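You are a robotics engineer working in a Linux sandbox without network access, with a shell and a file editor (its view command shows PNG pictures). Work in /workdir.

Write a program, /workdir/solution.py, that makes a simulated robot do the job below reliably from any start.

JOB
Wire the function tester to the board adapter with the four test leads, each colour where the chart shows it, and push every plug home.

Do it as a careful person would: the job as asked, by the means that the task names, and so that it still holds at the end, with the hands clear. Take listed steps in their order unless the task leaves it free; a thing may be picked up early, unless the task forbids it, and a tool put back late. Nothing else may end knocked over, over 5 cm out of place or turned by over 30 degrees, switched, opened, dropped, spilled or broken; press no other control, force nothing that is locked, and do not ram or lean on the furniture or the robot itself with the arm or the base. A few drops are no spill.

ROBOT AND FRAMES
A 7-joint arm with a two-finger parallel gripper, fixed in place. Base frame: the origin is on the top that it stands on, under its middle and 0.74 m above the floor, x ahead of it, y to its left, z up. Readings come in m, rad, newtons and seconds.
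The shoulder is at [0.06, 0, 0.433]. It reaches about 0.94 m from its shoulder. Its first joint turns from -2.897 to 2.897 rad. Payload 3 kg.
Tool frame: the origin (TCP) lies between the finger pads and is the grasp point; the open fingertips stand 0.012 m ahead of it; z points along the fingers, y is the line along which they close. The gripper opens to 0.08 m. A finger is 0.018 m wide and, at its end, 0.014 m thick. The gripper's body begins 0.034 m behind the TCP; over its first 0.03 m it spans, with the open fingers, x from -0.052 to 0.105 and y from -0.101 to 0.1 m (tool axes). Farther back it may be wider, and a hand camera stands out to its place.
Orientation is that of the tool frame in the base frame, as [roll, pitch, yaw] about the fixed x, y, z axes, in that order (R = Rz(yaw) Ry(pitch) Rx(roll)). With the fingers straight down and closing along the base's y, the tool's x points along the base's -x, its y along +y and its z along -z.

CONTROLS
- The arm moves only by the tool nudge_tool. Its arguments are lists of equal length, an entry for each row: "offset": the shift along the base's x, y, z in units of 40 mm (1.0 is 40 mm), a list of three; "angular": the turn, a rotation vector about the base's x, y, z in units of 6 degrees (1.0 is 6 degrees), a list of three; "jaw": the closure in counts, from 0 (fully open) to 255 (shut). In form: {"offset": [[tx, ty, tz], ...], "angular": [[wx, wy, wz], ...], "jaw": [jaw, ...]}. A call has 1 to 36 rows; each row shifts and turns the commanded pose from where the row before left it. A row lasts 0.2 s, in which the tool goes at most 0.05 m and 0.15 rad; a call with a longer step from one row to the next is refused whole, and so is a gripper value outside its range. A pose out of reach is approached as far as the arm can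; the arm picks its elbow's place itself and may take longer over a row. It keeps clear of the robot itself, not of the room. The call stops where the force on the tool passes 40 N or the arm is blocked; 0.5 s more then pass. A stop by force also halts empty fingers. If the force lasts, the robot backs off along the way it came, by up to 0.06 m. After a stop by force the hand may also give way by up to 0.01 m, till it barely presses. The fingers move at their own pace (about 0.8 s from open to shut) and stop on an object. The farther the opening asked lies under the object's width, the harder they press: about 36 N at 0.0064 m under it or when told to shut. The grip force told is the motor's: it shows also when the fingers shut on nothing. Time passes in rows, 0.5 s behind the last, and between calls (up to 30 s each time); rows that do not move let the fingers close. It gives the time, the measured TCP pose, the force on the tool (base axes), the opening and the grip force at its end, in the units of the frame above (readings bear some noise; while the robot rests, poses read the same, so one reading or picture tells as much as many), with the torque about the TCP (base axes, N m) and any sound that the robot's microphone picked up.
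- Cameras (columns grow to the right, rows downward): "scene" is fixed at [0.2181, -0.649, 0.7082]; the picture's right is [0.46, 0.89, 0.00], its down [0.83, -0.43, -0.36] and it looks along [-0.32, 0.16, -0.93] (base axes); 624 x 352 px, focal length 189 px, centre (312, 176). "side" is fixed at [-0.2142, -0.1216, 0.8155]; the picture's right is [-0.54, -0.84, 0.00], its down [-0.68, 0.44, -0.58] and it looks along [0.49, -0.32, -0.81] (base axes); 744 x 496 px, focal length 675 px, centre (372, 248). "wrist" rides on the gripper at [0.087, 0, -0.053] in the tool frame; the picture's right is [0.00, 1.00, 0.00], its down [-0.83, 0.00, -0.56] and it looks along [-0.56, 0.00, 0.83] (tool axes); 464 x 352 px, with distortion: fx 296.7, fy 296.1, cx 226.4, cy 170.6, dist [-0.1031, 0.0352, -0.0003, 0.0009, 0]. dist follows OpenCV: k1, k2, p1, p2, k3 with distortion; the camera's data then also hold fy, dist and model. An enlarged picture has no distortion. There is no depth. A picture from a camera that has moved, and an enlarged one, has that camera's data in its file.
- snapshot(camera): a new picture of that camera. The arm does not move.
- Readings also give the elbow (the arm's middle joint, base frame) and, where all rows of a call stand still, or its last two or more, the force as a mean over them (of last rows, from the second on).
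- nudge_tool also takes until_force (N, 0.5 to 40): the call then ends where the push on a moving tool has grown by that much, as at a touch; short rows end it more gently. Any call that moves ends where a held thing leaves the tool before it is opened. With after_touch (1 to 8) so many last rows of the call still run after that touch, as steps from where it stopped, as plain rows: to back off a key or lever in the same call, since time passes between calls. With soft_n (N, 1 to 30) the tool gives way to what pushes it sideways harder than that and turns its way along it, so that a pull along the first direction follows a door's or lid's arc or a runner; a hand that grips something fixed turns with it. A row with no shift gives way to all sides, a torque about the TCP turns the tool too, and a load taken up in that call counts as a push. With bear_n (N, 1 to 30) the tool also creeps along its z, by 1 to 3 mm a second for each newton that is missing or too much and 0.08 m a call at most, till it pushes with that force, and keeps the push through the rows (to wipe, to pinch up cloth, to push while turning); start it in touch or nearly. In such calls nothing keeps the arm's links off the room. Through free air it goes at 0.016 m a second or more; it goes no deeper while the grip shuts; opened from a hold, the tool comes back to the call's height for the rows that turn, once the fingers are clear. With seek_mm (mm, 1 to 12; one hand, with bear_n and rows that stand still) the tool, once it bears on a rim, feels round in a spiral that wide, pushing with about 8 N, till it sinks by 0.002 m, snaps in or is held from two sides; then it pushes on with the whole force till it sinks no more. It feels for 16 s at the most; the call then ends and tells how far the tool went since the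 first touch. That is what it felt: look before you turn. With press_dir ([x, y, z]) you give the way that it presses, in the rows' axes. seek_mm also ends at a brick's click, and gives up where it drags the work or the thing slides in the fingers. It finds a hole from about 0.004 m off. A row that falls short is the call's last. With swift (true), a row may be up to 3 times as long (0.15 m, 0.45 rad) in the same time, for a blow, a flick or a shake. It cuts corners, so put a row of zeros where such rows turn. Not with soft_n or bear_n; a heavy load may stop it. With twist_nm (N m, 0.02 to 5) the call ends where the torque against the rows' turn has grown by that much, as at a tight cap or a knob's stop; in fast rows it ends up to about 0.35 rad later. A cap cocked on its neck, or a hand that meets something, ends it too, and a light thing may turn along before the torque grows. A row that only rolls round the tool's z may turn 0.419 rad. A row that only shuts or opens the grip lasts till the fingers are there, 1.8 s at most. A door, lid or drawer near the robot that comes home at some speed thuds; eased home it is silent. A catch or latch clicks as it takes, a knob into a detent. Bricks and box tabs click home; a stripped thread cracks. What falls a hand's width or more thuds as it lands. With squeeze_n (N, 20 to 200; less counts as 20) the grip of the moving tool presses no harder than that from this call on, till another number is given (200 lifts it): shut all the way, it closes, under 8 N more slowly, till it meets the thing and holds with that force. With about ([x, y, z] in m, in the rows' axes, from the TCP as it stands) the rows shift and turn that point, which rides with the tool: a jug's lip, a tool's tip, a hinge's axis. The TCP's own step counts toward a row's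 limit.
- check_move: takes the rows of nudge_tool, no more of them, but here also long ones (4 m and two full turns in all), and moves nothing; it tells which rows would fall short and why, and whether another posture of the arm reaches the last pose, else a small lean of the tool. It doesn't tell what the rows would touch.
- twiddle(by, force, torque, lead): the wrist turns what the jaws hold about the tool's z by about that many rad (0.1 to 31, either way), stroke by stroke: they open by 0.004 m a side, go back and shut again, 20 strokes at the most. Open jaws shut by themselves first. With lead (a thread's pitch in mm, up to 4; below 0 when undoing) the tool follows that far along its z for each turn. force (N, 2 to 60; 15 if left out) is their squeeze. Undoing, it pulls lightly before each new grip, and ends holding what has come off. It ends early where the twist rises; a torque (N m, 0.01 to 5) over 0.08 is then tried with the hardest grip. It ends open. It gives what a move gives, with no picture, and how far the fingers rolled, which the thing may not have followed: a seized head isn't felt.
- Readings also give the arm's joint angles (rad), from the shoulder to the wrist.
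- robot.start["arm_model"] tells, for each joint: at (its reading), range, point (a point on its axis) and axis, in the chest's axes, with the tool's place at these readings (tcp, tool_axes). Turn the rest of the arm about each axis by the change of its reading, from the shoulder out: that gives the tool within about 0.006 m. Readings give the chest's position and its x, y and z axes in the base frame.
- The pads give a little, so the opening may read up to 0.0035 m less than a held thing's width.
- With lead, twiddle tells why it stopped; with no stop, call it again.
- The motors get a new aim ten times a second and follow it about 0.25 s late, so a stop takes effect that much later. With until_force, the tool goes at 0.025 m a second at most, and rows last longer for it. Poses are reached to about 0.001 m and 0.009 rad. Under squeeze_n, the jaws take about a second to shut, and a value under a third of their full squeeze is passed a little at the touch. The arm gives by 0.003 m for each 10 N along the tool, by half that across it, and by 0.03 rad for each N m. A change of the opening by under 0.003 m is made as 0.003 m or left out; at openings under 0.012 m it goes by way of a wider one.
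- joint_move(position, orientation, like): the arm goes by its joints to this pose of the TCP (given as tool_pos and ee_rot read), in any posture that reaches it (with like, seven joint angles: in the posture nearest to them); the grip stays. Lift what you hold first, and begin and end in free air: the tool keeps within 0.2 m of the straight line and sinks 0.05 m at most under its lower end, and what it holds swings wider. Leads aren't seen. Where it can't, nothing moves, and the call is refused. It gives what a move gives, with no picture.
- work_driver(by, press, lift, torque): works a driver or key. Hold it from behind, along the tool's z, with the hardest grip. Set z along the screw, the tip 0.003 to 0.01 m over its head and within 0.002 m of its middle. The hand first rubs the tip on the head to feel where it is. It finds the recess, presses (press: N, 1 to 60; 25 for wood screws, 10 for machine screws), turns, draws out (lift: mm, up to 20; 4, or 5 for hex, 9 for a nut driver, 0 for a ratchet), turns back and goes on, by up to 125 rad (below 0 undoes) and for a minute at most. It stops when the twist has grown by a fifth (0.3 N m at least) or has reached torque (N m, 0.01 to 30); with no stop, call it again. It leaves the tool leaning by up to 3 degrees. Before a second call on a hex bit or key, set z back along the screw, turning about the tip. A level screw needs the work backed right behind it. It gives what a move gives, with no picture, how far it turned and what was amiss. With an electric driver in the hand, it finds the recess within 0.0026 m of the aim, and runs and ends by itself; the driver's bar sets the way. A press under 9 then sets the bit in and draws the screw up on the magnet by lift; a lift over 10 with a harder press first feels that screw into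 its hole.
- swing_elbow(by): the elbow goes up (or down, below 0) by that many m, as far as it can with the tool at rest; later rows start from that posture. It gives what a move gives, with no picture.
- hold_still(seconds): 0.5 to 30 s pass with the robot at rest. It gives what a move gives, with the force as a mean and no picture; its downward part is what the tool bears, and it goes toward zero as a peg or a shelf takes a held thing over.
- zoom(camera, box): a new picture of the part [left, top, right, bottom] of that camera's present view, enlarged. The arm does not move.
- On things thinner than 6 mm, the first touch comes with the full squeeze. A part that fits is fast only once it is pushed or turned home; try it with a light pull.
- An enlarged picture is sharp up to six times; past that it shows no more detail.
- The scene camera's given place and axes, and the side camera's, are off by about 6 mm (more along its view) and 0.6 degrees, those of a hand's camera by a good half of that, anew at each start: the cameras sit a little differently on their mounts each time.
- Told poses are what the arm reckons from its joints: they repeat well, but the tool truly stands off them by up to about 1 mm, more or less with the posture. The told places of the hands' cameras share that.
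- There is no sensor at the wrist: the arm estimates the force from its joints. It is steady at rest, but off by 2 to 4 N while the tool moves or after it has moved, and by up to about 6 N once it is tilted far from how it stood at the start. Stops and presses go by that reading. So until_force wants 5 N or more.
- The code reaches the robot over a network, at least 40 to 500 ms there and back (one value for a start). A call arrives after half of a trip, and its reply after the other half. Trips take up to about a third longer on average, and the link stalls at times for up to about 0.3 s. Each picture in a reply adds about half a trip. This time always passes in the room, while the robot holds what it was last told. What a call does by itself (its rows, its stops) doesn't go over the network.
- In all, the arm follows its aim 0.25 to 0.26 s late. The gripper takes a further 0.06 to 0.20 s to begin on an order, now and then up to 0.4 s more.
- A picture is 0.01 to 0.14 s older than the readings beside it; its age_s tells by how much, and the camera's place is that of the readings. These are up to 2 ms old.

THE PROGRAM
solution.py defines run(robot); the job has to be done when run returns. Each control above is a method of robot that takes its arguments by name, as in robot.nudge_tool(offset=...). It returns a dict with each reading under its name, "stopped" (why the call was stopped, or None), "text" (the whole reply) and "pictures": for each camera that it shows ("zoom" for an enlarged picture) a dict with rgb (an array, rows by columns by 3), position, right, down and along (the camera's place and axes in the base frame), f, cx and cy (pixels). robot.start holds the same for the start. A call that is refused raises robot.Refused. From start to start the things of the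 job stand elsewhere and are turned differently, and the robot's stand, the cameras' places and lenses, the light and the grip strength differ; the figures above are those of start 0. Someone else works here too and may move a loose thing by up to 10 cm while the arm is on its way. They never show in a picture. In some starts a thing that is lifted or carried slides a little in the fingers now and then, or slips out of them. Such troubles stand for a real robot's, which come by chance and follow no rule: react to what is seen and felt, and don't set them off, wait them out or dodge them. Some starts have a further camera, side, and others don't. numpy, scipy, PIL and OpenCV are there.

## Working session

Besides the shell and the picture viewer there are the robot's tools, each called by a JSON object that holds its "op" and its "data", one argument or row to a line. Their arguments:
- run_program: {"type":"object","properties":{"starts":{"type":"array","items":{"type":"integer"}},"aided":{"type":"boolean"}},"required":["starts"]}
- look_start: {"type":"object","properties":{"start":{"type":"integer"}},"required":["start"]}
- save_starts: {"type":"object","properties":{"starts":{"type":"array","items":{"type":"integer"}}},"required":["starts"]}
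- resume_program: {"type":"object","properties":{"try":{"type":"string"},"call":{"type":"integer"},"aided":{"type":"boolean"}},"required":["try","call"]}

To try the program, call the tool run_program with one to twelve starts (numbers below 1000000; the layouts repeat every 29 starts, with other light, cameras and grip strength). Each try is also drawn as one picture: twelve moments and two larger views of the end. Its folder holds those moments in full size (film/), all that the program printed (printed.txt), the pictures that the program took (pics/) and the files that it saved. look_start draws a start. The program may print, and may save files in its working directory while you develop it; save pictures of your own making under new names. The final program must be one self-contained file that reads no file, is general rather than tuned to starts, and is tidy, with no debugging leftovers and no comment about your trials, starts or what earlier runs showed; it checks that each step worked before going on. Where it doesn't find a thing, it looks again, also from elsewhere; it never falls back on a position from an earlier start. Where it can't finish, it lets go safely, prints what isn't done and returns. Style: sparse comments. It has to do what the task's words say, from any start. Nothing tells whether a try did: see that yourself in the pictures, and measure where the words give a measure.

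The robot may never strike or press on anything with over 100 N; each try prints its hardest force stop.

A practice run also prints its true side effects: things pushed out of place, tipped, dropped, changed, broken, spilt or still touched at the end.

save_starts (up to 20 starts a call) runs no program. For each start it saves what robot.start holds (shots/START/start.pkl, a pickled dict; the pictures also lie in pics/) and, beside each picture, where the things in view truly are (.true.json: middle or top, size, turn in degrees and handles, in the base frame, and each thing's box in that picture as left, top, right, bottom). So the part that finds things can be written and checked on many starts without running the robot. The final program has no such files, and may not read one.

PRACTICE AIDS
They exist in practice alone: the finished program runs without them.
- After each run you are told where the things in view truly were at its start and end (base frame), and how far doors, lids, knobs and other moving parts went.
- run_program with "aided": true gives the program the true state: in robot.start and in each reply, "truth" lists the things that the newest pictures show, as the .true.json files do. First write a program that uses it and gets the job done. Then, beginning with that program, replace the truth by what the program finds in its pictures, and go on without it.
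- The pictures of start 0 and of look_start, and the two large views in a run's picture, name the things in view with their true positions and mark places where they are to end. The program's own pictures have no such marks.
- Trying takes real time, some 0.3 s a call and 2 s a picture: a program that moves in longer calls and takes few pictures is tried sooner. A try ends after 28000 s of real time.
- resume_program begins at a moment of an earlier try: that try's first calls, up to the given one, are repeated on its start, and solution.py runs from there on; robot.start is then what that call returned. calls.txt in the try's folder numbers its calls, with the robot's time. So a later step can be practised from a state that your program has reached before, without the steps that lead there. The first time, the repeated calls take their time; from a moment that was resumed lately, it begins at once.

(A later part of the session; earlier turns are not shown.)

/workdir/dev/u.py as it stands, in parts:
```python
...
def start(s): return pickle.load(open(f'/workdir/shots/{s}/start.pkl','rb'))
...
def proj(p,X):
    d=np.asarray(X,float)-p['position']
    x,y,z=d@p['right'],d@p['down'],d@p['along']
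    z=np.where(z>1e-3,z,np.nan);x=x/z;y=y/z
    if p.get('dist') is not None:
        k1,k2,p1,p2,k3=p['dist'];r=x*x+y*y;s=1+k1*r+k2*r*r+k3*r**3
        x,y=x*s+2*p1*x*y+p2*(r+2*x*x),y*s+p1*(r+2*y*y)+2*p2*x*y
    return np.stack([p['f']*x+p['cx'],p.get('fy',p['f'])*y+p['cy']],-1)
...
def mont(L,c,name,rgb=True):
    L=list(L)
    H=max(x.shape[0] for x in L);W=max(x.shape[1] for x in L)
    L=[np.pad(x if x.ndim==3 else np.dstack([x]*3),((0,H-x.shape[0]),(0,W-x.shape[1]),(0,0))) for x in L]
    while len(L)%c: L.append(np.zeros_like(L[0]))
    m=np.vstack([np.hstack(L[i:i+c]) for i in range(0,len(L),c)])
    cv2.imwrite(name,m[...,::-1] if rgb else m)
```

```bash
cd /workdir; cat > solution.py <<'E'
import numpy as np, time, pickle
from scipy.spatial.transform import Rotation as Rot
def frame(yaw,tilt,roll=0):
    n=np.array([np.cos(yaw),np.sin(yaw),0]);up=np.array([0,0,1.])
    z=np.sin(tilt)*n-np.cos(tilt)*up
    x=-(np.cos(tilt)*n+np.sin(tilt)*up)
    return Rot.from_rotvec(roll*n).as_matrix()@np.stack([x,np.cross(z,x),z],1)
def run(robot):
    S={'r':robot.start};log=[]
    def rows(p,R,jaw=0):
        r=S['r'];p0=np.array(r['tool_pos']);R0=Rot.from_euler('xyz',r['ee_rot'])
        w=(Rot.from_matrix(R)*R0.inv()).as_rotvec();d=np.array(p)-p0
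        n=int(max(np.linalg.norm(d)/.04,np.linalg.norm(w)/.13))+1
        return dict(offset=[list(d/n/.04)]*n,angular=[list(w/n/np.radians(6))]*n,jaw=[jaw]*n)
    def go(p,R,jaw=0):
        r=S['r']=robot.nudge_tool(**rows(p,R,jaw));print(np.round(p,3),r['tool_pos'],r['joint angles'],r['stopped'])
    def pic(box=None):
        r=robot.zoom(camera='wrist',box=box) if box else robot.snapshot(camera='wrist')
        log.append((S['r'],list(r['pictures'].values())[0]))
    cam=robot.start['pictures']['scene']['position']
    P=np.array([t['centre'] for t in robot.start['truth'] if 'plug' in t['name']]).mean(0)
    if P[1]>-.15: pcb,yaw=[.628,.084,0],np.radians(90)
    elif P[0]<.2: pcb,yaw=[.012,-.273,0],np.radians(180)
    else: pcb,yaw=[.51,-.382,0],np.radians(45)
    n=np.array([np.cos(yaw),np.sin(yaw),0]);u=np.array([n[1],-n[0],0]);z=np.array([0,0,1.])
    A=np.array(pcb)-.045*n;T=A-.26*u;M=(A+T)/2
    go(M-.15*n+.38*z,frame(yaw,0));pic()
    go(M-.15*n+.3*z,frame(yaw,.5));pic();pic([0,100,464,352])
    go(M-.15*n+.3*z,frame(yaw,-.4));pic()
    for c in(T,A):
        for du,dn,dz,t,dy in[(0,.13,.17,0,0),(0,.17,.13,.45,0),(-.07,.12,.15,.2,-.4),(.07,.12,.15,.2,.4)]:
            if c is A and yaw>3 and du>0: du=0
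            go(c+du*u-dn*n+dz*z,frame(yaw+dy,t));pic()
            p=log[-1][1];d=c+.04*z-p['position'];x=p['cx']+p['f']*(d@p['right'])/(d@p['along']);y=p['cy']+p['f']*(d@p['down'])/(d@p['along'])
            pic([max(0,int(x-120)),max(0,int(y-90)),min(464,int(x+120)),min(352,int(y+90))])
    if yaw>3:
        go(A-.1*n+.15*z,frame(yaw,0))
        for du in(.04,.08):
            for t in(0,.25):
                for roll in(0,.2,.4,.6):
                    print(du,t,roll,robot.check_move(**rows(A+du*u-.025*n+.05*z,frame(yaw,t,-roll)))['text'])
    pickle.dump(log,open('log.pkl','wb'))
E
```

```text
(no output)
```

{"op": "run_program", "data": {
  "starts": [0,2,8],
  "aided": true
}}

```text
start 0: the program ran to its end; ended at 26 s after 31 calls; force stops 0; side effects: none; picture: runs/005_start0/film.png
truly, at the start (base frame, m): red test lead middle [0.2, -0.493, 0.003]; red test plug middle [0.264, -0.357, 0.007], turned -46.0 degrees; red test plug middle [0.34, -0.437, 0.007], turned -46.0 degrees; black test lead middle [0.054, -0.325, 0.003]; black test plug middle [0.099, -0.183, 0.007], turned -40.0 degrees; black test plug middle [0.186, -0.251, 0.007], turned -40.0 degrees; yellow test lead middle [0.401, -0.623, 0.003]; yellow test plug middle [0.478, -0.495, 0.007], turned -53.0 degrees; yellow test plug middle [0.545, -0.582, 0.007], turned -53.0 degrees; blue test lead middle [0.094, -0.366, 0.004]; blue test plug middle [0.149, -0.232, 0.007], turned -42.0 degrees; blue test plug middle [0.234, -0.303, 0.007], turned -40.0 degrees
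truly, at the end (base frame, m): red test lead middle [0.2, -0.493, 0.003]; red test plug middle [0.264, -0.357, 0.007], turned -46.0 degrees; red test plug middle [0.34, -0.437, 0.007], turned -46.0 degrees; black test lead middle [0.054, -0.325, 0.003]; black test plug middle [0.099, -0.183, 0.007], turned -40.0 degrees; black test plug middle [0.186, -0.251, 0.007], turned -40.0 degrees; yellow test lead middle [0.401, -0.623, 0.003]; yellow test plug middle [0.478, -0.495, 0.007], turned -53.0 degrees; yellow test plug middle [0.545, -0.582, 0.007], turned -53.0 degrees; blue test lead middle [0.094, -0.366, 0.004]; blue test plug middle [0.149, -0.232, 0.007], turned -42.0 degrees; blue test plug middle [0.234, -0.303, 0.007], turned -40.0 degrees; wiring chart middle [0.526, -0.148, 0.133], turned -43.0 degrees
[ 0.28  -0.428  0.38 ] [0.2811, -0.4274, 0.38] [-1.297, -0.138, 0.201, 2.365, 0.03, 0.913, -1.904] None
[ 0.28  -0.428  0.3  ] [0.2804, -0.4281, 0.3001] [-1.326, 0.117, 0.091, 2.279, 0.52, 1.04, -2.353] None
[ 0.28  -0.428  0.3  ] [0.2796, -0.4277, 0.2999] [-1.175, -0.005, 0.157, 2.475, -0.644, 0.686, -1.293] None
[ 0.202 -0.322  0.17 ] [0.2026, -0.3223, 0.1704] [-1.415, 0.099, 0.225, 2.861, -0.152, 0.18, -1.824] None
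[ 0.174 -0.35   0.13 ] [0.1745, -0.3503, 0.1301] [-1.861, 0.363, 0.466, 2.601, 0.428, 0.529, -2.597] None
[ 0.16  -0.265  0.15 ] [0.1598, -0.2653, 0.1498] [-1.824, 0.119, 0.712, 2.957, 0.981, 0.138, -2.464] None
[ 0.259 -0.364  0.15 ] [0.2595, -0.3647, 0.1493] [-1.522, 0.319, 0.387, 2.564, 0.052, 0.428, -2.384] None
[ 0.386 -0.506  0.17 ] [0.3867, -0.505, 0.1696] [-1.131, 0.567, 0.131, 2.011, -0.127, 0.576, -1.698] None
[ 0.358 -0.534  0.13 ] [0.3585, -0.5341, 0.1308] [-1.508, 0.785, 0.387, 1.812, 0.201, 0.778, -2.147] None
[ 0.344 -0.449  0.15 ] [0.3427, -0.4492, 0.1503] [-1.295, 0.48, 0.255, 2.286, 0.232, 0.368, -1.665] None
[ 0.443 -0.548  0.15 ] [0.4427, -0.5476, 0.1502] [-1.239, 0.833, 0.29, 1.593, -0.079, 0.864, -2.162] None

start 2: the program ran to its end; ended at 22 s after 31 calls; force stops 0; side effects: none; picture: runs/005_start2/film.png
truly, at the start (base frame, m): red test lead middle [0.614, -0.242, 0.003]; red test plug middle [0.535, -0.096, 0.007], turned 17.0 degrees; red test plug middle [0.636, -0.116, 0.007], turned 19.0 degrees; black test lead middle [0.266, -0.194, 0.003]; black test plug middle [0.206, -0.056, 0.007], turned 2.0 degrees; black test plug middle [0.316, -0.053, 0.007], turned 2.0 degrees; yellow test lead middle [0.739, -0.124, 0.003]; yellow test plug middle [0.754, 0.026, 0.007], turned -26.0 degrees; yellow test plug middle [0.851, -0.025, 0.007], turned -28.0 degrees; blue test lead middle [0.475, -0.177, 0.003]; blue test plug middle [0.377, -0.063, 0.007], turned 19.0 degrees; blue test plug middle [0.481, -0.027, 0.007], turned 19.0 degrees
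truly, at the end (base frame, m): red test lead middle [0.614, -0.242, 0.003]; red test plug middle [0.535, -0.096, 0.007], turned 17.0 degrees; red test plug middle [0.636, -0.116, 0.007], turned 19.0 degrees; black test lead middle [0.266, -0.194, 0.003]; black test plug middle [0.206, -0.056, 0.007], turned 2.0 degrees; black test plug middle [0.316, -0.053, 0.007], turned 2.0 degrees; yellow test lead middle [0.739, -0.124, 0.003]; yellow test plug middle [0.754, 0.026, 0.007], turned -26.0 degrees; yellow test plug middle [0.851, -0.025, 0.007], turned -28.0 degrees; blue test lead middle [0.475, -0.177, 0.003]; blue test plug middle [0.377, -0.063, 0.007], turned 19.0 degrees; blue test plug middle [0.481, -0.027, 0.007], turned 19.0 degrees; wiring chart middle [0.495, 0.267, 0.133], turned 1.0 degrees
[ 0.498 -0.111  0.38 ] [0.4977, -0.1111, 0.3796] [0.717, -0.372, -0.937, 2.443, -0.367, 0.962, -1.541] None
[ 0.498 -0.111  0.3  ] [0.4983, -0.1113, 0.3003] [1.237, -0.394, -1.627, 2.424, 0.096, 0.88, -1.993] None
[ 0.498 -0.111  0.3  ] [0.4983, -0.1114, 0.3004] [0.738, -0.12, -0.902, 2.545, -0.757, 0.747, -1.15] None
[ 0.368 -0.091  0.17 ] [0.3675, -0.0908, 0.1698] [0.695, 0.08, -0.874, 2.941, 0.368, 0.164, -2.115] None
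[ 0.368 -0.131  0.13 ] [0.3684, -0.1308, 0.1308] [0.117, 0.33, -0.555, 2.656, 1.025, 0.698, -2.96] None
[ 0.298 -0.081  0.15 ] [0.2979, -0.081, 0.1495] [0.307, 0.072, -0.445, 2.986, 1.388, 0.225, -2.684] None
[ 0.438 -0.081  0.15 ] [0.4379, -0.0808, 0.1493] [0.346, 0.291, -0.503, 2.62, 0.71, 0.482, -2.787] None
[ 0.628 -0.091  0.17 ] [0.6282, -0.0904, 0.1704] [0.454, 0.613, -0.595, 2.086, 0.599, 0.614, -2.128] None
[ 0.628 -0.131  0.13 ] [0.6277, -0.1304, 0.1301] [0.037, 0.721, -0.377, 1.894, 0.899, 0.93, -2.536] None
[ 0.558 -0.081  0.15 ] [0.5578, -0.0827, 0.1507] [0.328, 0.48, -0.461, 2.314, 0.939, 0.506, -2.098] None
[ 0.698 -0.081  0.15 ] [0.6976, -0.0812, 0.1499] [0.206, 0.796, -0.414, 1.7, 0.597, 0.895, -2.506] None

start 8: the program ran to its end; ended at 39 s after 48 calls; force stops 0; side effects: pressed on sign test with the arm or base; picture: runs/005_start8/film.png
truly, at the start (base frame, m): red test lead middle [0.244, -0.332, 0.003]; red test plug middle [0.104, -0.387, 0.007], turned 90.0 degrees; red test plug middle [0.104, -0.277, 0.007], turned 90.0 degrees; black test lead middle [0.292, -0.681, 0.003]; black test plug middle [0.144, -0.711, 0.007], turned 80.0 degrees; black test plug middle [0.164, -0.603, 0.007], turned 80.0 degrees; yellow test lead middle [0.355, -0.16, 0.003]; yellow test plug middle [0.211, -0.202, 0.007], turned 85.0 degrees; yellow test plug middle [0.22, -0.093, 0.007], turned 85.0 degrees; blue test lead middle [0.248, -0.488, 0.003]; blue test plug middle [0.104, -0.533, 0.007], turned 86.0 degrees; blue test plug middle [0.112, -0.423, 0.007], turned 86.0 degrees
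truly, at the end (base frame, m): red test lead middle [0.244, -0.332, 0.003]; red test plug middle [0.104, -0.387, 0.007], turned 90.0 degrees; red test plug middle [0.104, -0.277, 0.007], turned 90.0 degrees; black test lead middle [0.292, -0.681, 0.003]; black test plug middle [0.144, -0.711, 0.007], turned 80.0 degrees; black test plug middle [0.164, -0.603, 0.007], turned 80.0 degrees; yellow test lead middle [0.355, -0.16, 0.003]; yellow test plug middle [0.211, -0.202, 0.007], turned 85.0 degrees; yellow test plug middle [0.22, -0.093, 0.007], turned 85.0 degrees; blue test lead middle [0.248, -0.488, 0.003]; blue test plug middle [0.104, -0.533, 0.007], turned 86.0 degrees; blue test plug middle [0.112, -0.423, 0.007], turned 86.0 degrees; wiring chart middle [-0.165, -0.398, 0.133], turned 92.0 degrees
2, -1.234, -1.761, 2.724, -1.63, 1.22, -3.374] stopped in row 7: the arm was blocked (forearm on something outside); the commanded pose is now the measured one
[ 0.227 -0.273  0.13 ] [0.2267, -0.2721, 0.1308] [0.742, -1.145, -1.854, 2.627, -1.527, 1.51, -2.988] None
[ 0.177 -0.343  0.15 ] [0.1767, -0.3434, 0.1497] [0.365, -1.206, -1.798, 2.595, -1.522, 1.339, -2.983] None
[ 0.177 -0.273  0.15 ] [0.1772, -0.2721, 0.1497] [0.93, -0.199, -2.258, 2.873, -1.297, 0.367, -3.615] None
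[ 0.157 -0.273  0.15 ] [0.1622, -0.2727, 0.1497] [0.92, -0.188, -2.4, 2.915, -1.143, 0.19, -3.588] None
0.04 0 0 every row is in reach
0.04 0 0.2 every row is in reach
0.04 0 0.4 would fall short: row 4 (row 4: joint 7 at its end (1 is at the shoulder); short by 0.028 m and 0.087 rad; another posture of the arm reaches the last pose)
0.04 0 0.6 would fall short: row 4, 5 (row 4: joint 7 at its end (1 is at the shoulder); short by 0.028 m and 0.122 rad; another posture of the arm reaches the last pose)
0.04 0.25 0 every row is in reach
0.04 0.25 0.2 every row is in reach
0.04 0.25 0.4 every row is in reach
0.04 0.25 0.6 every row is in reach
0.08 0 0 would fall short: row 4 (row 4: the arm would meet the robot's body; short by 0.031 m and 0.017 rad; no clear posture reaches the last pose from here; it does with the tool turned by [0.524, 0.0, 0.0] rad about the base axes)
0.08 0 0.2 would fall short: row 4 (row 4: the arm would meet the robot's body; short by 0.009 m and 0.017 rad; no clear posture reaches the last pose from here; it does with the tool turned by [0.262, 0.0, 0.0] rad about the base axes)
0.08 0 0.4 would fall short: row 4 (row 4: joint 7 at its end (1 is at the shoulder); short by 0.01 m and 0.035 rad; another posture of the arm reaches the last pose)
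0.08 0 0.6 would fall short: row 1, 2, 3, 4, 5 (row 1: the arm would meet the robot's body; short by 0.02 m and 0.087 rad; another posture of the arm reaches the last pose)
0.08 0.25 0 would fall short: row 4 (row 4: the arm would meet the robot's body; short by 0.035 m and 0.052 rad; no clear posture reaches the last pose from here; it does with the tool turned by [0.506, 0.0, -0.122] rad about the base axes)
0.08 0.25 0.2 would fall short: row 4 (row 4: the arm would meet the robot's body; short by 0.015 m and 0.035 rad; no clear posture reaches the last pose from here; it does with the tool turned by [0.262, 0.017, -0.07] rad about the base axes)
0.08 0.25 0.4 every row is in reach
0.08 0.25 0.6 every row is in reach
```

```bash
cd /workdir; ls runs runs/*start8
```

```text
runs:
002_start1
004_start0
005_start0
005_start2
005_start8

runs/005_start8:
calls.txt
film
film.png
log.pkl
pics
printed.txt
solution.py
```

```bash
cd /workdir; head -12 runs/005_start8/printed.txt; python3 -c "
import sys;sys.path.insert(0,'dev')
from u import *
L=pickle.load(open('runs/005_start0/log.pkl','rb'))
mont([p['rgb'] for r,p in L],4,'v/a.png')"
```

```text
[ 0.207 -0.403  0.38 ] [0.2059, -0.404, 0.3792] [0.162, -1.012, -1.22, 2.449, -0.955, 1.344, -3.648] None
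[ 0.207 -0.403  0.3  ] [0.2071, -0.4029, 0.3006] [0.555, -0.649, -1.531, 2.367, -1.014, 1.456, -3.503] None
[ 0.207 -0.403  0.3  ] [0.22, -0.4034, 0.3005] [0.18, -1.171, -1.464, 2.546, -1.159, 1.107, -3.622] stopped in row 7: the arm was blocked; the commanded pose is now the measured one
[ 0.187 -0.533  0.17 ] [0.1909, -0.5142, 0.1894] [0.457, -1.557, -1.665, 2.176, -1.597, 1.452, -3.648] None
[ 0.227 -0.533  0.13 ] [0.2269, -0.5326, 0.13] [0.922, -1.368, -1.866, 1.906, -1.621, 1.662, -3.482] None
[ 0.177 -0.603  0.15 ] [0.1781, -0.6034, 0.1507] [0.778, -1.459, -1.782, 1.751, -1.543, 1.534, -3.372] None
[ 0.177 -0.463  0.15 ] [0.1764, -0.5196, 0.1497] [0.62, -1.278, -1.848, 2.122, -1.564, 1.358, -3.639] None
[ 0.187 -0.273  0.17 ] [0.1878, -0.3263, 0.1666] [0.222, -1.234, -1.761, 2.724, -1.63, 1.22, -3.374] stopped in row 7: the arm was blocked (forearm on something outside); the commanded pose is now the measured one
[ 0.227 -0.273  0.13 ] [0.2267, -0.2721, 0.1308] [0.742, -1.145, -1.854, 2.627, -1.527, 1.51, -2.988] None
[ 0.177 -0.343  0.15 ] [0.1767, -0.3434, 0.1497] [0.365, -1.206, -1.798, 2.595, -1.522, 1.339, -2.983] None
[ 0.177 -0.273  0.15 ] [0.1772, -0.2721, 0.1497] [0.93, -0.199, -2.258, 2.873, -1.297, 0.367, -3.615] None
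[ 0.157 -0.273  0.15 ] [0.1622, -0.2727, 0.1497] [0.92, -0.188, -2.4, 2.915, -1.143, 0.19, -3.588] None
```

View /workdir/runs/005_start8/film.png

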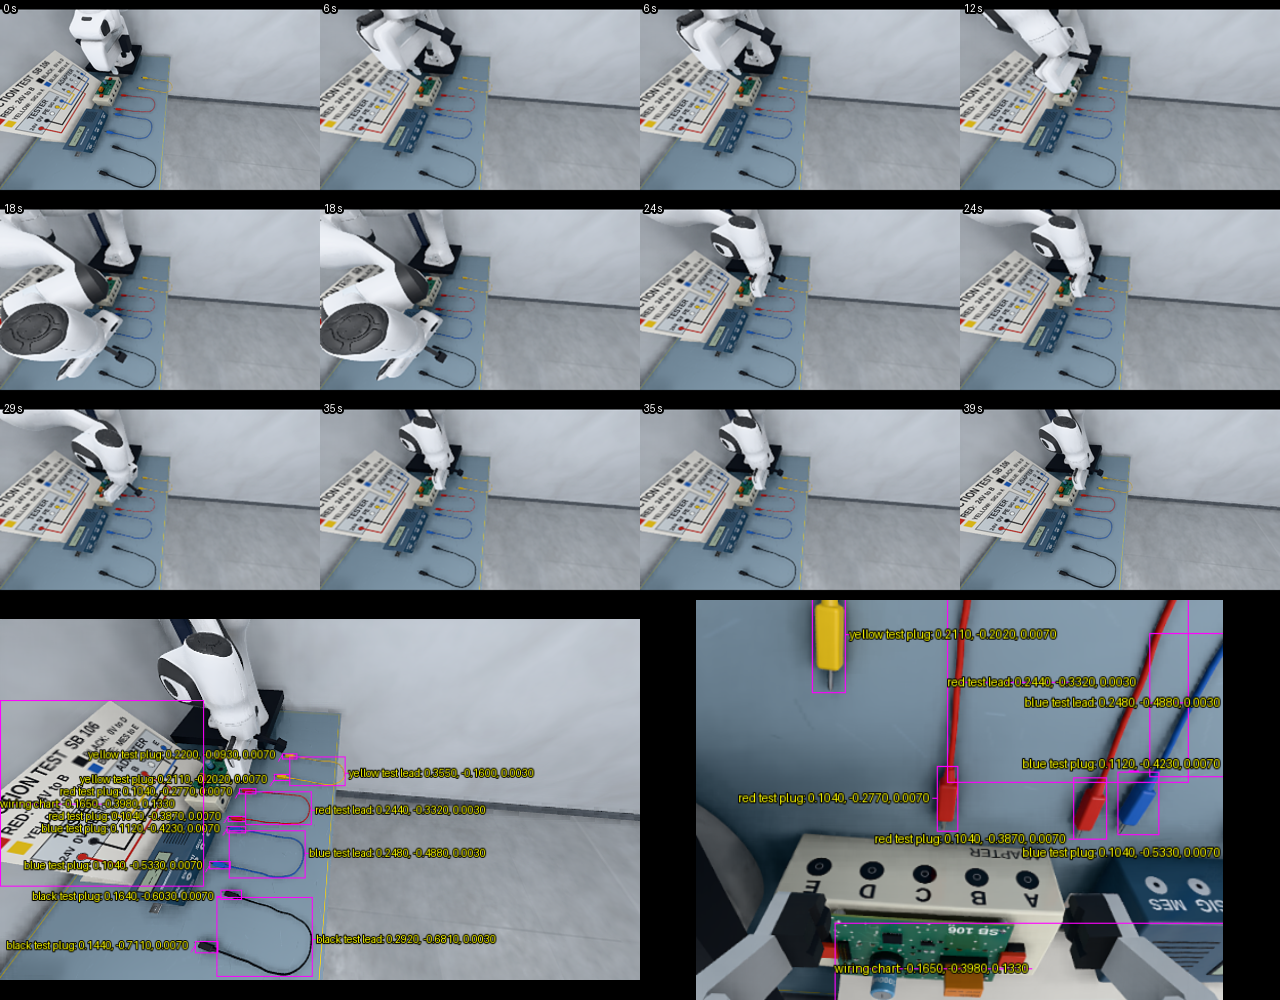

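View /workdir/v/a.png

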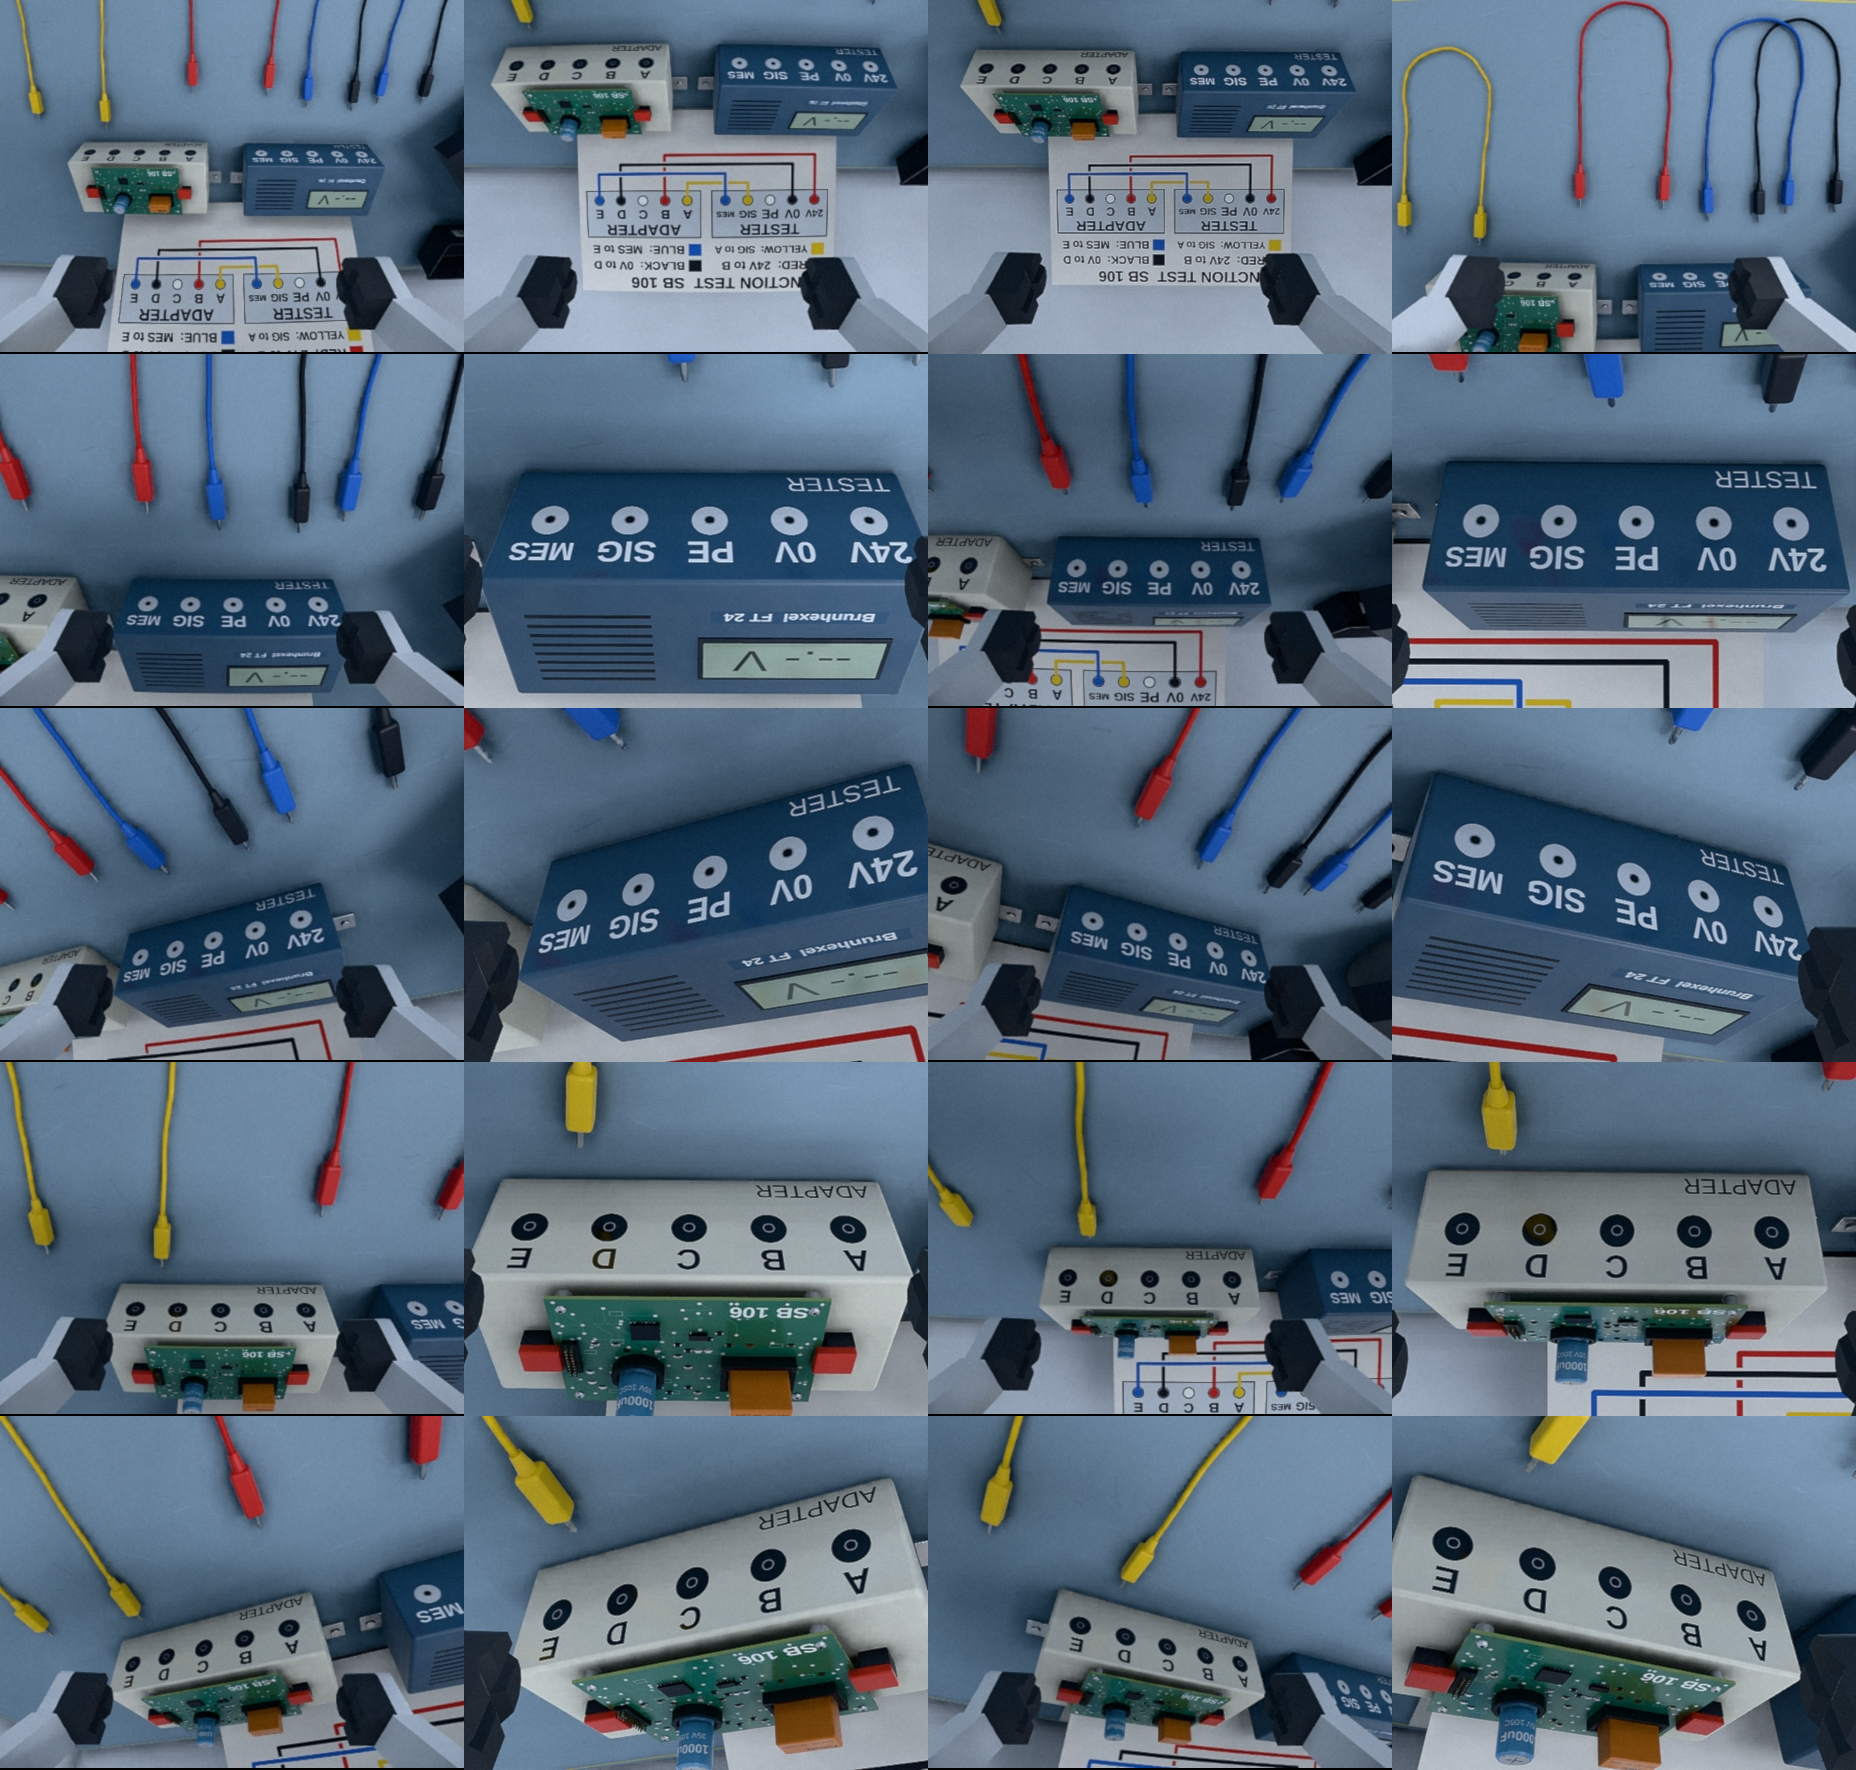

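```bash
cd /workdir; cat > dev/sock.py <<'E'
import sys;sys.path.insert(0,'dev')
from u import *
from scipy.spatial.transform import Rotation as Rot
from scipy.optimize import least_squares
from scipy.ndimage import map_coordinates
def rays(p,uv):
    uv=np.asarray(uv,float).reshape(-1,2)
    K=np.array([[p['f'],0,p['cx']],[0,p.get('fy',p['f']),p['cy']],[0,0,1]])
    xy=cv2.undistortPoints(uv[:,None],K,np.array(p.get('dist',[0]*5),float))[:,0]
    return xy[:,:1]*p['right']+xy[:,1:]*p['down']+p['along']
def back(p,uv,z):
    d=rays(p,uv);return p['position']+d*((z-p['position'][2])/d[:,2:])
def blobs(p,light):
    g=cv2.GaussianBlur(p['rgb'][...,0],(0,0),.6);out=[]
    for t in (35,50,70,95,125):
        cs,_=cv2.findContours(((g>t) if light else (g<t)).astype('uint8'),cv2.RETR_CCOMP,cv2.CHAIN_APPROX_NONE)
        for c,h in zip(cs,_[0] if _ is not None else []):
            if h[3]>=0 or len(c)<12 or len(c)>300: continue
            (x,y),(a,b),an=cv2.fitEllipse(c);A=cv2.contourArea(c)
            if not .92<A/(np.pi*a*b/4+1e-9)<1.05: continue
            X=back(p,[x+.5,y+.5],.04)[0];d=(X-p['position'])@p['along']
            if .013<(b+1)*d/p['f']<.026: out.append((x+.5,y+.5,*X))
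    return np.array(out).reshape(-1,5)
def row(B):
    best=None
    for a in B:
        for b in B:
            d=np.linalg.norm(a[2:]-b[2:])
            if not .12<d<.18: continue
            P=a[2:]+np.linspace(0,1,5)[:,None]*(b[2:]-a[2:]);D=np.linalg.norm(P[:,None]-B[None,:,2:],axis=2)
            e=D.min(1).max()
            if best is None or e<best[0]: best=(e,B[D.argmin(1)])
    return best[1] if best and best[0]<.004 else None
def refine(p,X,n,light):
    u=np.array([n[1],-n[0],0]);z=np.array([0,0,1.]);g=p['rgb'][...,0].astype(float)
    th=np.linspace(0,2*np.pi,48,endpoint=False);rr=np.arange(.005,.0125,.0001);D=np.cos(th)[:,None]*u+np.sin(th)[:,None]*z
    for _ in range(3):
        uv=proj(p,X+rr[None,:,None]*D[:,None]);I=map_coordinates(g,[uv[...,1]-.5,uv[...,0]-.5],order=1)
        G=np.maximum(0,np.gradient(I,axis=1)*(-1 if light else 1))**2
        r=(G*rr).sum(1)/(G.sum(1)+1e-9)
        A=np.c_[np.cos(th),np.sin(th),np.ones(48)];s=least_squares(lambda s:A@s-r,[0,0,.009],loss='cauchy',f_scale=.0002).x
        X=X+s[0]*u+s[1]*z
    return proj(p,X),s[2]
for s,yaw in((0,45),(2,90),(8,180)):
    n=np.array([np.cos(np.radians(yaw)),np.sin(np.radians(yaw)),0]);u=np.array([n[1],-n[0],0])
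    L=pickle.load(open(f'runs/005_start{s}/log.pkl','rb'));obs=[];X0=np.zeros((10,3))
    for i,(r,p) in enumerate(L):
        for k,light in enumerate((1,0)):
            R=row(blobs(p,light))
            if R is None: continue
            R=R[np.argsort(R[:,2:]@u)];rad=[]
            for j in range(5):
                uv,ra=refine(p,R[j,2:],n,light);rad.append(ra);X0[5*k+j]=R[j,2:]
                if 'dist' not in p or len(sys.argv)>1: obs.append((i,5*k+j,uv))
            #print(s,i,k,np.round(R[2,2:],4),np.round(np.mean(rad),4))
    def res(x):
        X=x[6:].reshape(10,3);o=[]
        for i,j,uv in obs:
            r,p=L[i];Rt=Rot.from_euler('xyz',r['ee_rot']).as_matrix();q=dict(p);dR=Rot.from_rotvec(Rt@x[3:6]).as_matrix()
            q['position']=p['position']+Rt@x[:3]
            for a in('right','down','along'): q[a]=dR@p[a]
            o.append((proj(q,X[j])-uv)/p['f']*np.linalg.norm(X[j]-q['position'])/.0003)
        return np.r_[np.ravel(o),x[:3]/.003,x[3:6]/.006]
    S=least_squares(res,np.r_[np.zeros(6),X0.ravel()],x_scale=.001);X=S.x[6:].reshape(10,3)
    print(s,len(obs),'rms mm',np.sqrt(np.mean(S.fun[:-6]**2))*.3,'cal',np.round(S.x[:6]*1000,2),'sd',np.round(np.sqrt(np.diag(np.linalg.inv(S.jac.T@S.jac)))[:9]*1000,2),'rad',np.mean(rad))
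    print(np.round(np.c_[X@u,X@n,X[:,2]].T*1000,1))
E
python3 dev/sock.py;python3 dev/sock.py 1
```

```text
0 50 rms mm 0.11204239252449148 cal [-1.99  0.15  1.02  1.3   4.87 -5.07] sd [0.74 0.38 0.44 0.69 1.61 0.81 0.33 0.4  0.72] rad 0.008738070026407562
[[283.9 323.9 363.8 403.9 443.8 554.  594.  634.  674.1 714.1]
 [ 45.5  45.5  45.5  45.5  45.5  45.6  45.6  45.6  45.6  45.7]
 [ 36.7  36.6  36.6  36.5  36.5  36.   35.9  35.9  35.8  35.8]]
2 50 rms mm 0.08500194367687743 cal [-0.54 -1.87 -3.32  4.85  3.01 -3.47] sd [0.75 0.39 0.45 0.7  1.65 0.83 0.35 0.38 0.73] rad 0.00847609605717749
[[285.2 325.3 365.4 405.5 445.6 555.5 595.6 635.6 675.8 715.9]
 [ 44.6  44.5  44.4  44.4  44.4  44.4  44.4  44.4  44.3  44.3]
 [ 35.3  35.4  35.5  35.6  35.6  35.8  35.9  35.9  36.   36. ]]
8 50 rms mm 0.11603455558621784 cal [ 5.83  1.35 -4.17  0.57  4.86 -4.88] sd [0.58 0.45 0.39 0.73 1.4  0.88 0.44 0.37 0.65] rad 0.008305572842759536
[[-615.  -574.9 -534.9 -494.8 -454.7 -344.7 -304.7 -264.8 -224.7 -184.7]
 [ -54.3  -54.4  -54.5  -54.6  -54.6  -54.6  -54.7  -54.8  -54.8  -54.9]
 [  35.3   35.3   35.4   35.4   35.3   35.5   35.6   35.6   35.6   35.6]]
0 110 rms mm 0.2820701144636211 cal [-2.64 -0.06  1.49 -0.42  6.09 -5.62] sd [0.41 0.23 0.25 0.33 0.7  0.42 0.21 0.27 0.38] rad 0.008738070026407562
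[[283.8 323.7 363.6 403.6 443.5 553.7 593.7 633.6 673.7 713.8]
 [ 45.5  45.6  45.7  45.9  45.9  46.   46.1  46.2  46.3  46.4]
 [ 36.5  36.3  36.2  36.   35.9  35.7  35.5  35.3  35.2  35.1]]
2 105 rms mm 0.11433874223028963 cal [-0.38 -1.8  -3.49  5.09  1.41 -3.25] sd [0.49 0.25 0.29 0.41 0.88 0.5  0.25 0.27 0.44] rad 0.00847609605717749
[[285.2 325.3 365.4 405.6 445.7 555.5 595.6 635.6 675.8 715.9]
 [ 44.8  44.7  44.7  44.6  44.6  44.4  44.4  44.5  44.4  44.4]
 [ 35.8  36.   36.   36.1  36.2  36.4  36.4  36.4  36.5  36.5]]
8 105 rms mm 0.11552805494536982 cal [ 6.08  1.48 -4.22  1.03  3.55 -4.36] sd [0.37 0.3  0.24 0.43 0.74 0.52 0.3  0.26 0.4 ] rad 0.008305572842759536
[[-614.9 -574.8 -534.8 -494.7 -454.6 -344.6 -304.6 -264.7 -224.6 -184.7]
 [ -54.1  -54.3  -54.4  -54.5  -54.6  -54.6  -54.7  -54.8  -54.9  -55. ]
 [  35.6   35.6   35.6   35.7   35.6   35.8   35.9   35.9   36.    36. ]]
```

```bash
cd /workdir; cat > dev/kin.py <<'E'
import numpy as np
from scipy.spatial.transform import Rotation as Rot
UP=np.array([0,0,1.])
def frame(n,tilt=0,roll=0):
    z=np.sin(tilt)*n-np.cos(tilt)*UP
    x=-(np.cos(tilt)*n+np.sin(tilt)*UP)
    return Rot.from_rotvec(roll*n).as_matrix()@np.stack([x,np.cross(z,x),z],1)
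class Kin:
    def __init__(s,start):
        m=start['arm_model'];c=np.array(start['chest position'])
        s.at=np.array(m['at']);s.lo,s.hi=np.array(m['range']).T
        s.pt=np.array(m['point'])+c;s.ax=np.array(m['axis']);s.ax/=np.linalg.norm(s.ax,axis=1)[:,None]
        s.tcp=np.array(m['tcp'])+c;s.R=Rot.from_matrix(np.array(m['tool_axes']).T).as_matrix()
        s.K=np.array([np.cross(np.eye(3),a) for a in s.ax])
    def fk(s,q):
        q=np.atleast_2d(q)-s.at;N=len(q);R=np.tile(np.eye(3),(N,1,1));t=np.zeros((N,3));P=[];A=[]
        for i in range(7):
            P.append(R@s.pt[i]+t);A.append(R@s.ax[i])
            R=R@(np.eye(3)+np.sin(q[:,i,None,None])*s.K[i]+(1-np.cos(q[:,i,None,None]))*(s.K[i]@s.K[i]))
            t=P[-1]-R@s.pt[i]
        return R@s.tcp+t,R@s.R,np.stack(P,1),np.stack(A,1)
    def ik(s,p,R,q,steps=40):
        q=np.array(np.atleast_2d(q),float)
        for _ in range(steps):
            t,Q,P,A=s.fk(q)
            e=np.c_[p-t,.3*Rot.from_matrix(R@Q.transpose(0,2,1)).as_rotvec()]
            J=np.concatenate([np.cross(A,t[:,None]-P),.3*A],2)
            d=(J@np.linalg.solve(J.transpose(0,2,1)@J+1e-4*np.eye(6),e[...,None]))[...,0]
            q=np.clip(q+d/np.maximum(1,np.abs(d).max(1,keepdims=True)/.5),s.lo,s.hi)
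        return q[np.abs(e).max(1)<3e-4]
def box(X,c,h,R=np.eye(3)):
    d=np.abs((X-c)@R)-h
    return np.linalg.norm(np.maximum(d,0),axis=-1)+np.minimum(d.max(-1),0)
HAND=np.array([(x,y,z,.012) for x in(-.011,.011) for y in np.linspace(-.089,.089,7) for z in(-.046,)]+[(0,y,-.075,.032) for y in np.linspace(-.07,.07,5)]+[(.087,0,-.053,.022),(.06,0,-.085,.015),(-.04,-.012,-.06,.016),(-.04,.012,-.06,.016),(-.04,0,-.085,.018),(0,0,-.125,.047),(0,0,-.165,.047)])
def spheres(k,q):
    t,R,P,A=k.fk(q)
    H=t[:,None]+HAND[:,:3]@R.transpose(0,2,1)
    E,W,F=P[:,3],P[:,4],t-.207*R[:,:,2]
    L=[(F,.05),(F-.04*R[:,:,2],.05),(W,.06),(W+.06*A[:,5],.055),(W-.06*A[:,5],.055)]+[(W-d*A[:,4],.06) for d in(.1,.2,.3)]+[(E+.05*A[:,3],.07),(E-.05*A[:,3],.07)]
    return np.concatenate([H,np.stack([l[0] for l in L],1)],1),np.r_[HAND[:,3],[l[1] for l in L]]
def clear(k,q,face,n,parts=False):
    X,r=spheres(k,q);u=np.cross(n,UP);B=np.stack([u,n,UP],1);Y=(X-face)@B
    D={'table':X[...,2],'plate':box(X,[-.025,.035,.085],[.175,.165,.015]),'foot':box(X,[.015,0,.14],[.085,.06,.03])-.03,
       'col':box(X,[.06,0,.25],[0,0,.2])-.068,'boxes':box(Y,[0,.045,.035],[.25,.045,.035]),'pcb':box(Y,[.135,.055,.09],[.07,.03,.03]),
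       'chart':box(Y,[0,.22,.133],[.21,.04,.133])}
    D={a:(b-r).min(1) for a,b in D.items()}
    return D if parts else np.min(list(D.values()),0)
E
cat > dev/t1.py <<'E'
import sys,time;sys.path.insert(0,'dev')
from u import *
from kin import *
np.set_printoptions(precision=2,suppress=True,linewidth=200)
k=Kin(start(8))
for r,p in pickle.load(open('runs/005_start8/log.pkl','rb'))[::4]:
    t,R,_,_=k.fk(r['joint angles']);print((t[0]-r['tool_pos'])*1000,(Rot.from_matrix(R[0])*Rot.from_euler('xyz',r['ee_rot']).inv()).as_rotvec()*1000)
rng=np.random.default_rng(0)
for name,yaw,u0,n0 in(('A',45,.285,.045),('B',90,.285,.045),('C',180,-.615,-.055)):
    n=np.array([np.cos(np.radians(yaw)),np.sin(np.radians(yaw)),0]);u=np.cross(n,UP);face=(u0+.215)*u+n0*n
    for du in ((0,.04,.39,.43) if name!='C' else (0,.16,.27,.31,.39,.43)):
        for tilt in(0.26,):
          for roll in(0,.2,.4,.6):
            if roll and abs(u0+du)>.33: continue
            p=(u0+du)*u+(n0-.024)*n+.044*UP;R=frame(n,tilt,roll*np.sign(u0))
            q=k.ik(p,R,rng.uniform(k.lo,k.hi,(300,7)));c=clear(k,q,face,n);m=np.minimum(q-k.lo,k.hi-q).min(1)
            if not len(q): print(name,du,tilt,roll,'none');continue
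            i=np.argmax(np.minimum(c,.03)*10+np.minimum(m,.5));D=clear(k,q[i:i+1],face,n,1)
            print(name,du,tilt,roll,len(q),q[i],round(m[i],2),{a:int(b[0]*1000) for a,b in D.items() if b<.03})
E
time python3 dev/t1.py
```

```text
[ 0.2   0.39 -0.04] [0.57 2.22 2.84]
[ 0.15 -0.27  0.18] [-0.6   0.06  1.31]
[ 0.07 -0.04  0.39] [-0.08 -1.34 -0.62]
[ 0.39 -0.57  0.3 ] [-1.9  -1.78  1.19]
[-0.73 -0.79  0.24] [ 0.02  2.42 -0.55]
A 0 0.26 0 148 [-1.68  0.76  0.28  2.55 -2.39 -0.02  0.14] 0.47 {'plate': -9, 'boxes': 20}
A 0 0.26 0.2 158 [-2.36  0.99  0.75  2.71 -1.59  0.63 -0.83] 0.33 {'plate': 1, 'boxes': 13}
A 0 0.26 0.4 142 [ 0.47  1.18 -0.96  2.63  1.58  1.31 -2.73] 0.41 {'plate': 19, 'boxes': 13}
A 0 0.26 0.6 136 [ 0.21  1.   -0.84  2.53  1.23  1.17 -2.55] 0.5 {'table': 16, 'boxes': 7}
A 0.04 0.26 0 162 [-1.7   0.76  0.3   2.57 -1.89  0.   -0.36] 0.47 {'plate': 26, 'boxes': 20}
A 0.04 0.26 0.2 159 [-2.41  1.14  0.86  2.62 -1.55  0.79 -0.86] 0.41 {'boxes': 13}
A 0.04 0.26 0.4 136 [ 0.42  1.2  -0.99  2.53  1.53  1.33 -2.68] 0.51 {'boxes': 13}
A 0.04 0.26 0.6 159 [-0.37  0.69 -0.43  2.48  0.75  0.82 -2.24] 0.56 {'table': 16, 'boxes': 7}
A 0.39 0.26 0 121 [-1.39  1.06  0.54  1.73 -0.42  0.55 -1.5 ] 0.67 {'boxes': 20, 'pcb': 9}
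A 0.43 0.26 0 128 [-0.76  1.03 -0.11  1.52  0.58  0.69 -2.07] 0.7 {'boxes': 20, 'pcb': 9}
B 0 0.26 0 140 [-1.03  0.82  0.43  2.65 -2.35  0.15  0.09] 0.38 {'boxes': 20}
B 0 0.26 0.2 152 [-0.35  0.76 -0.03  2.52 -2.2  -0.24  0.27] 0.34 {'boxes': 13}
B 0 0.26 0.4 153 [-1.89 -0.96  2.29  2.69  1.57  1.1  -2.66] 0.35 {'boxes': 13}
B 0 0.26 0.6 128 [-1.82 -1.18  2.2   2.58  1.45  1.41 -2.54] 0.46 {'table': 16, 'boxes': 7}
B 0.04 0.26 0 159 [-0.79  0.78  0.33  2.53 -2.33  0.01  0.22] 0.5 {'boxes': 20}
B 0.04 0.26 0.2 159 [-1.41  1.02  0.76  2.67 -1.57  0.6  -0.7 ] 0.37 {'boxes': 13}
B 0.04 0.26 0.4 122 [-1.81 -1.14  2.17  2.59  1.58  1.3  -2.61] 0.45 {'boxes': 13}
B 0.04 0.26 0.6 134 [ 1.06  0.97 -0.83  2.49  1.23  1.18 -2.44] 0.55 {'table': 16, 'boxes': 7}
B 0.39 0.26 0 143 [-0.11  0.9   0.12  1.82  0.37  0.47 -1.94] 0.83 {'boxes': 20, 'pcb': 9}
B 0.43 0.26 0 130 [-0.23  1.    0.25  1.65  0.1   0.53 -1.76] 0.73 {'boxes': 20, 'pcb': 9}
C 0 0.26 0 72 [-0.79  1.13 -0.69  1.77  0.73  0.59  1.31] 0.6 {'boxes': 20}
C 0.16 0.26 0 98 [-0.38  1.09 -0.8   2.26  1.3   0.51  0.94] 0.64 {'boxes': 20}
C 0.27 0.26 0 159 [ 0.02  1.22 -0.88  2.53  1.72  0.7   0.79] 0.5 {'boxes': 20, 'pcb': 9}
C 0.31 0.26 0 161 [-0.65  0.77 -0.33  2.57  1.67  0.02  0.55] 0.47 {'boxes': 20, 'pcb': 9}
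C 0.31 0.26 0.2 131 [-0.03  1.12 -0.86  2.57  1.48  0.75  0.86] 0.46 {'boxes': 13, 'pcb': 9}
C 0.31 0.26 0.4 88 [-0.27  0.96 -0.79  2.51  1.05  0.74  1.03] 0.52 {'boxes': 13, 'pcb': 9}
C 0.31 0.26 0.6 45 [-0.62  0.81 -0.61  2.44  0.55  0.77  1.3 ] 0.6 {'table': 16, 'boxes': 7, 'pcb': 9}
C 0.39 0.26 0 166 [-0.59  0.77 -0.31  2.6   2.42  0.03 -0.12] 0.44 {'plate': -5, 'boxes': 20, 'pcb': 9}
C 0.39 0.26 0.2 175 [-1.95  0.59  0.28  2.74 -1.57  0.44 -3.27] 0.3 {'plate': 4, 'boxes': 13, 'pcb': 9}
C 0.39 0.26 0.4 118 [ 0.26  1.3  -0.91  2.68  1.54  1.14  0.87] 0.36 {'plate': 21, 'boxes': 13, 'pcb': 9}
C 0.39 0.26 0.6 84 [-0.14  1.01 -0.8   2.6   1.09  0.93  0.99] 0.44 {'table': 16, 'boxes': 7, 'pcb': 9}
C 0.43 0.26 0 166 [-1.08  0.64 -0.29  2.69 -2.47  0.13 -1.98] 0.34 {'plate': -26, 'foot': -7, 'col': 18, 'boxes': 20, 'pcb': 9}
C 0.43 0.26 0.2 159 [-1.01  0.74  0.04  2.61  2.21 -0.16 -0.06] 0.41 {'plate': -9, 'foot': 4, 'col': 29, 'boxes': 13, 'pcb': 9}
C 0.43 0.26 0.4 159 [ 0.19  1.1  -0.8   2.76  1.54  0.93  0.88] 0.27 {'plate': 4, 'foot': 17, 'boxes': 13, 'pcb': 9}
C 0.43 0.26 0.6 118 [ 0.26  1.32 -0.89  2.66  1.43  1.29  0.87] 0.37 {'table': 16, 'plate': 17, 'boxes': 7, 'pcb': 9}
real	0m2.050s
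user	0m2.107s
sys	0m0.072s
```

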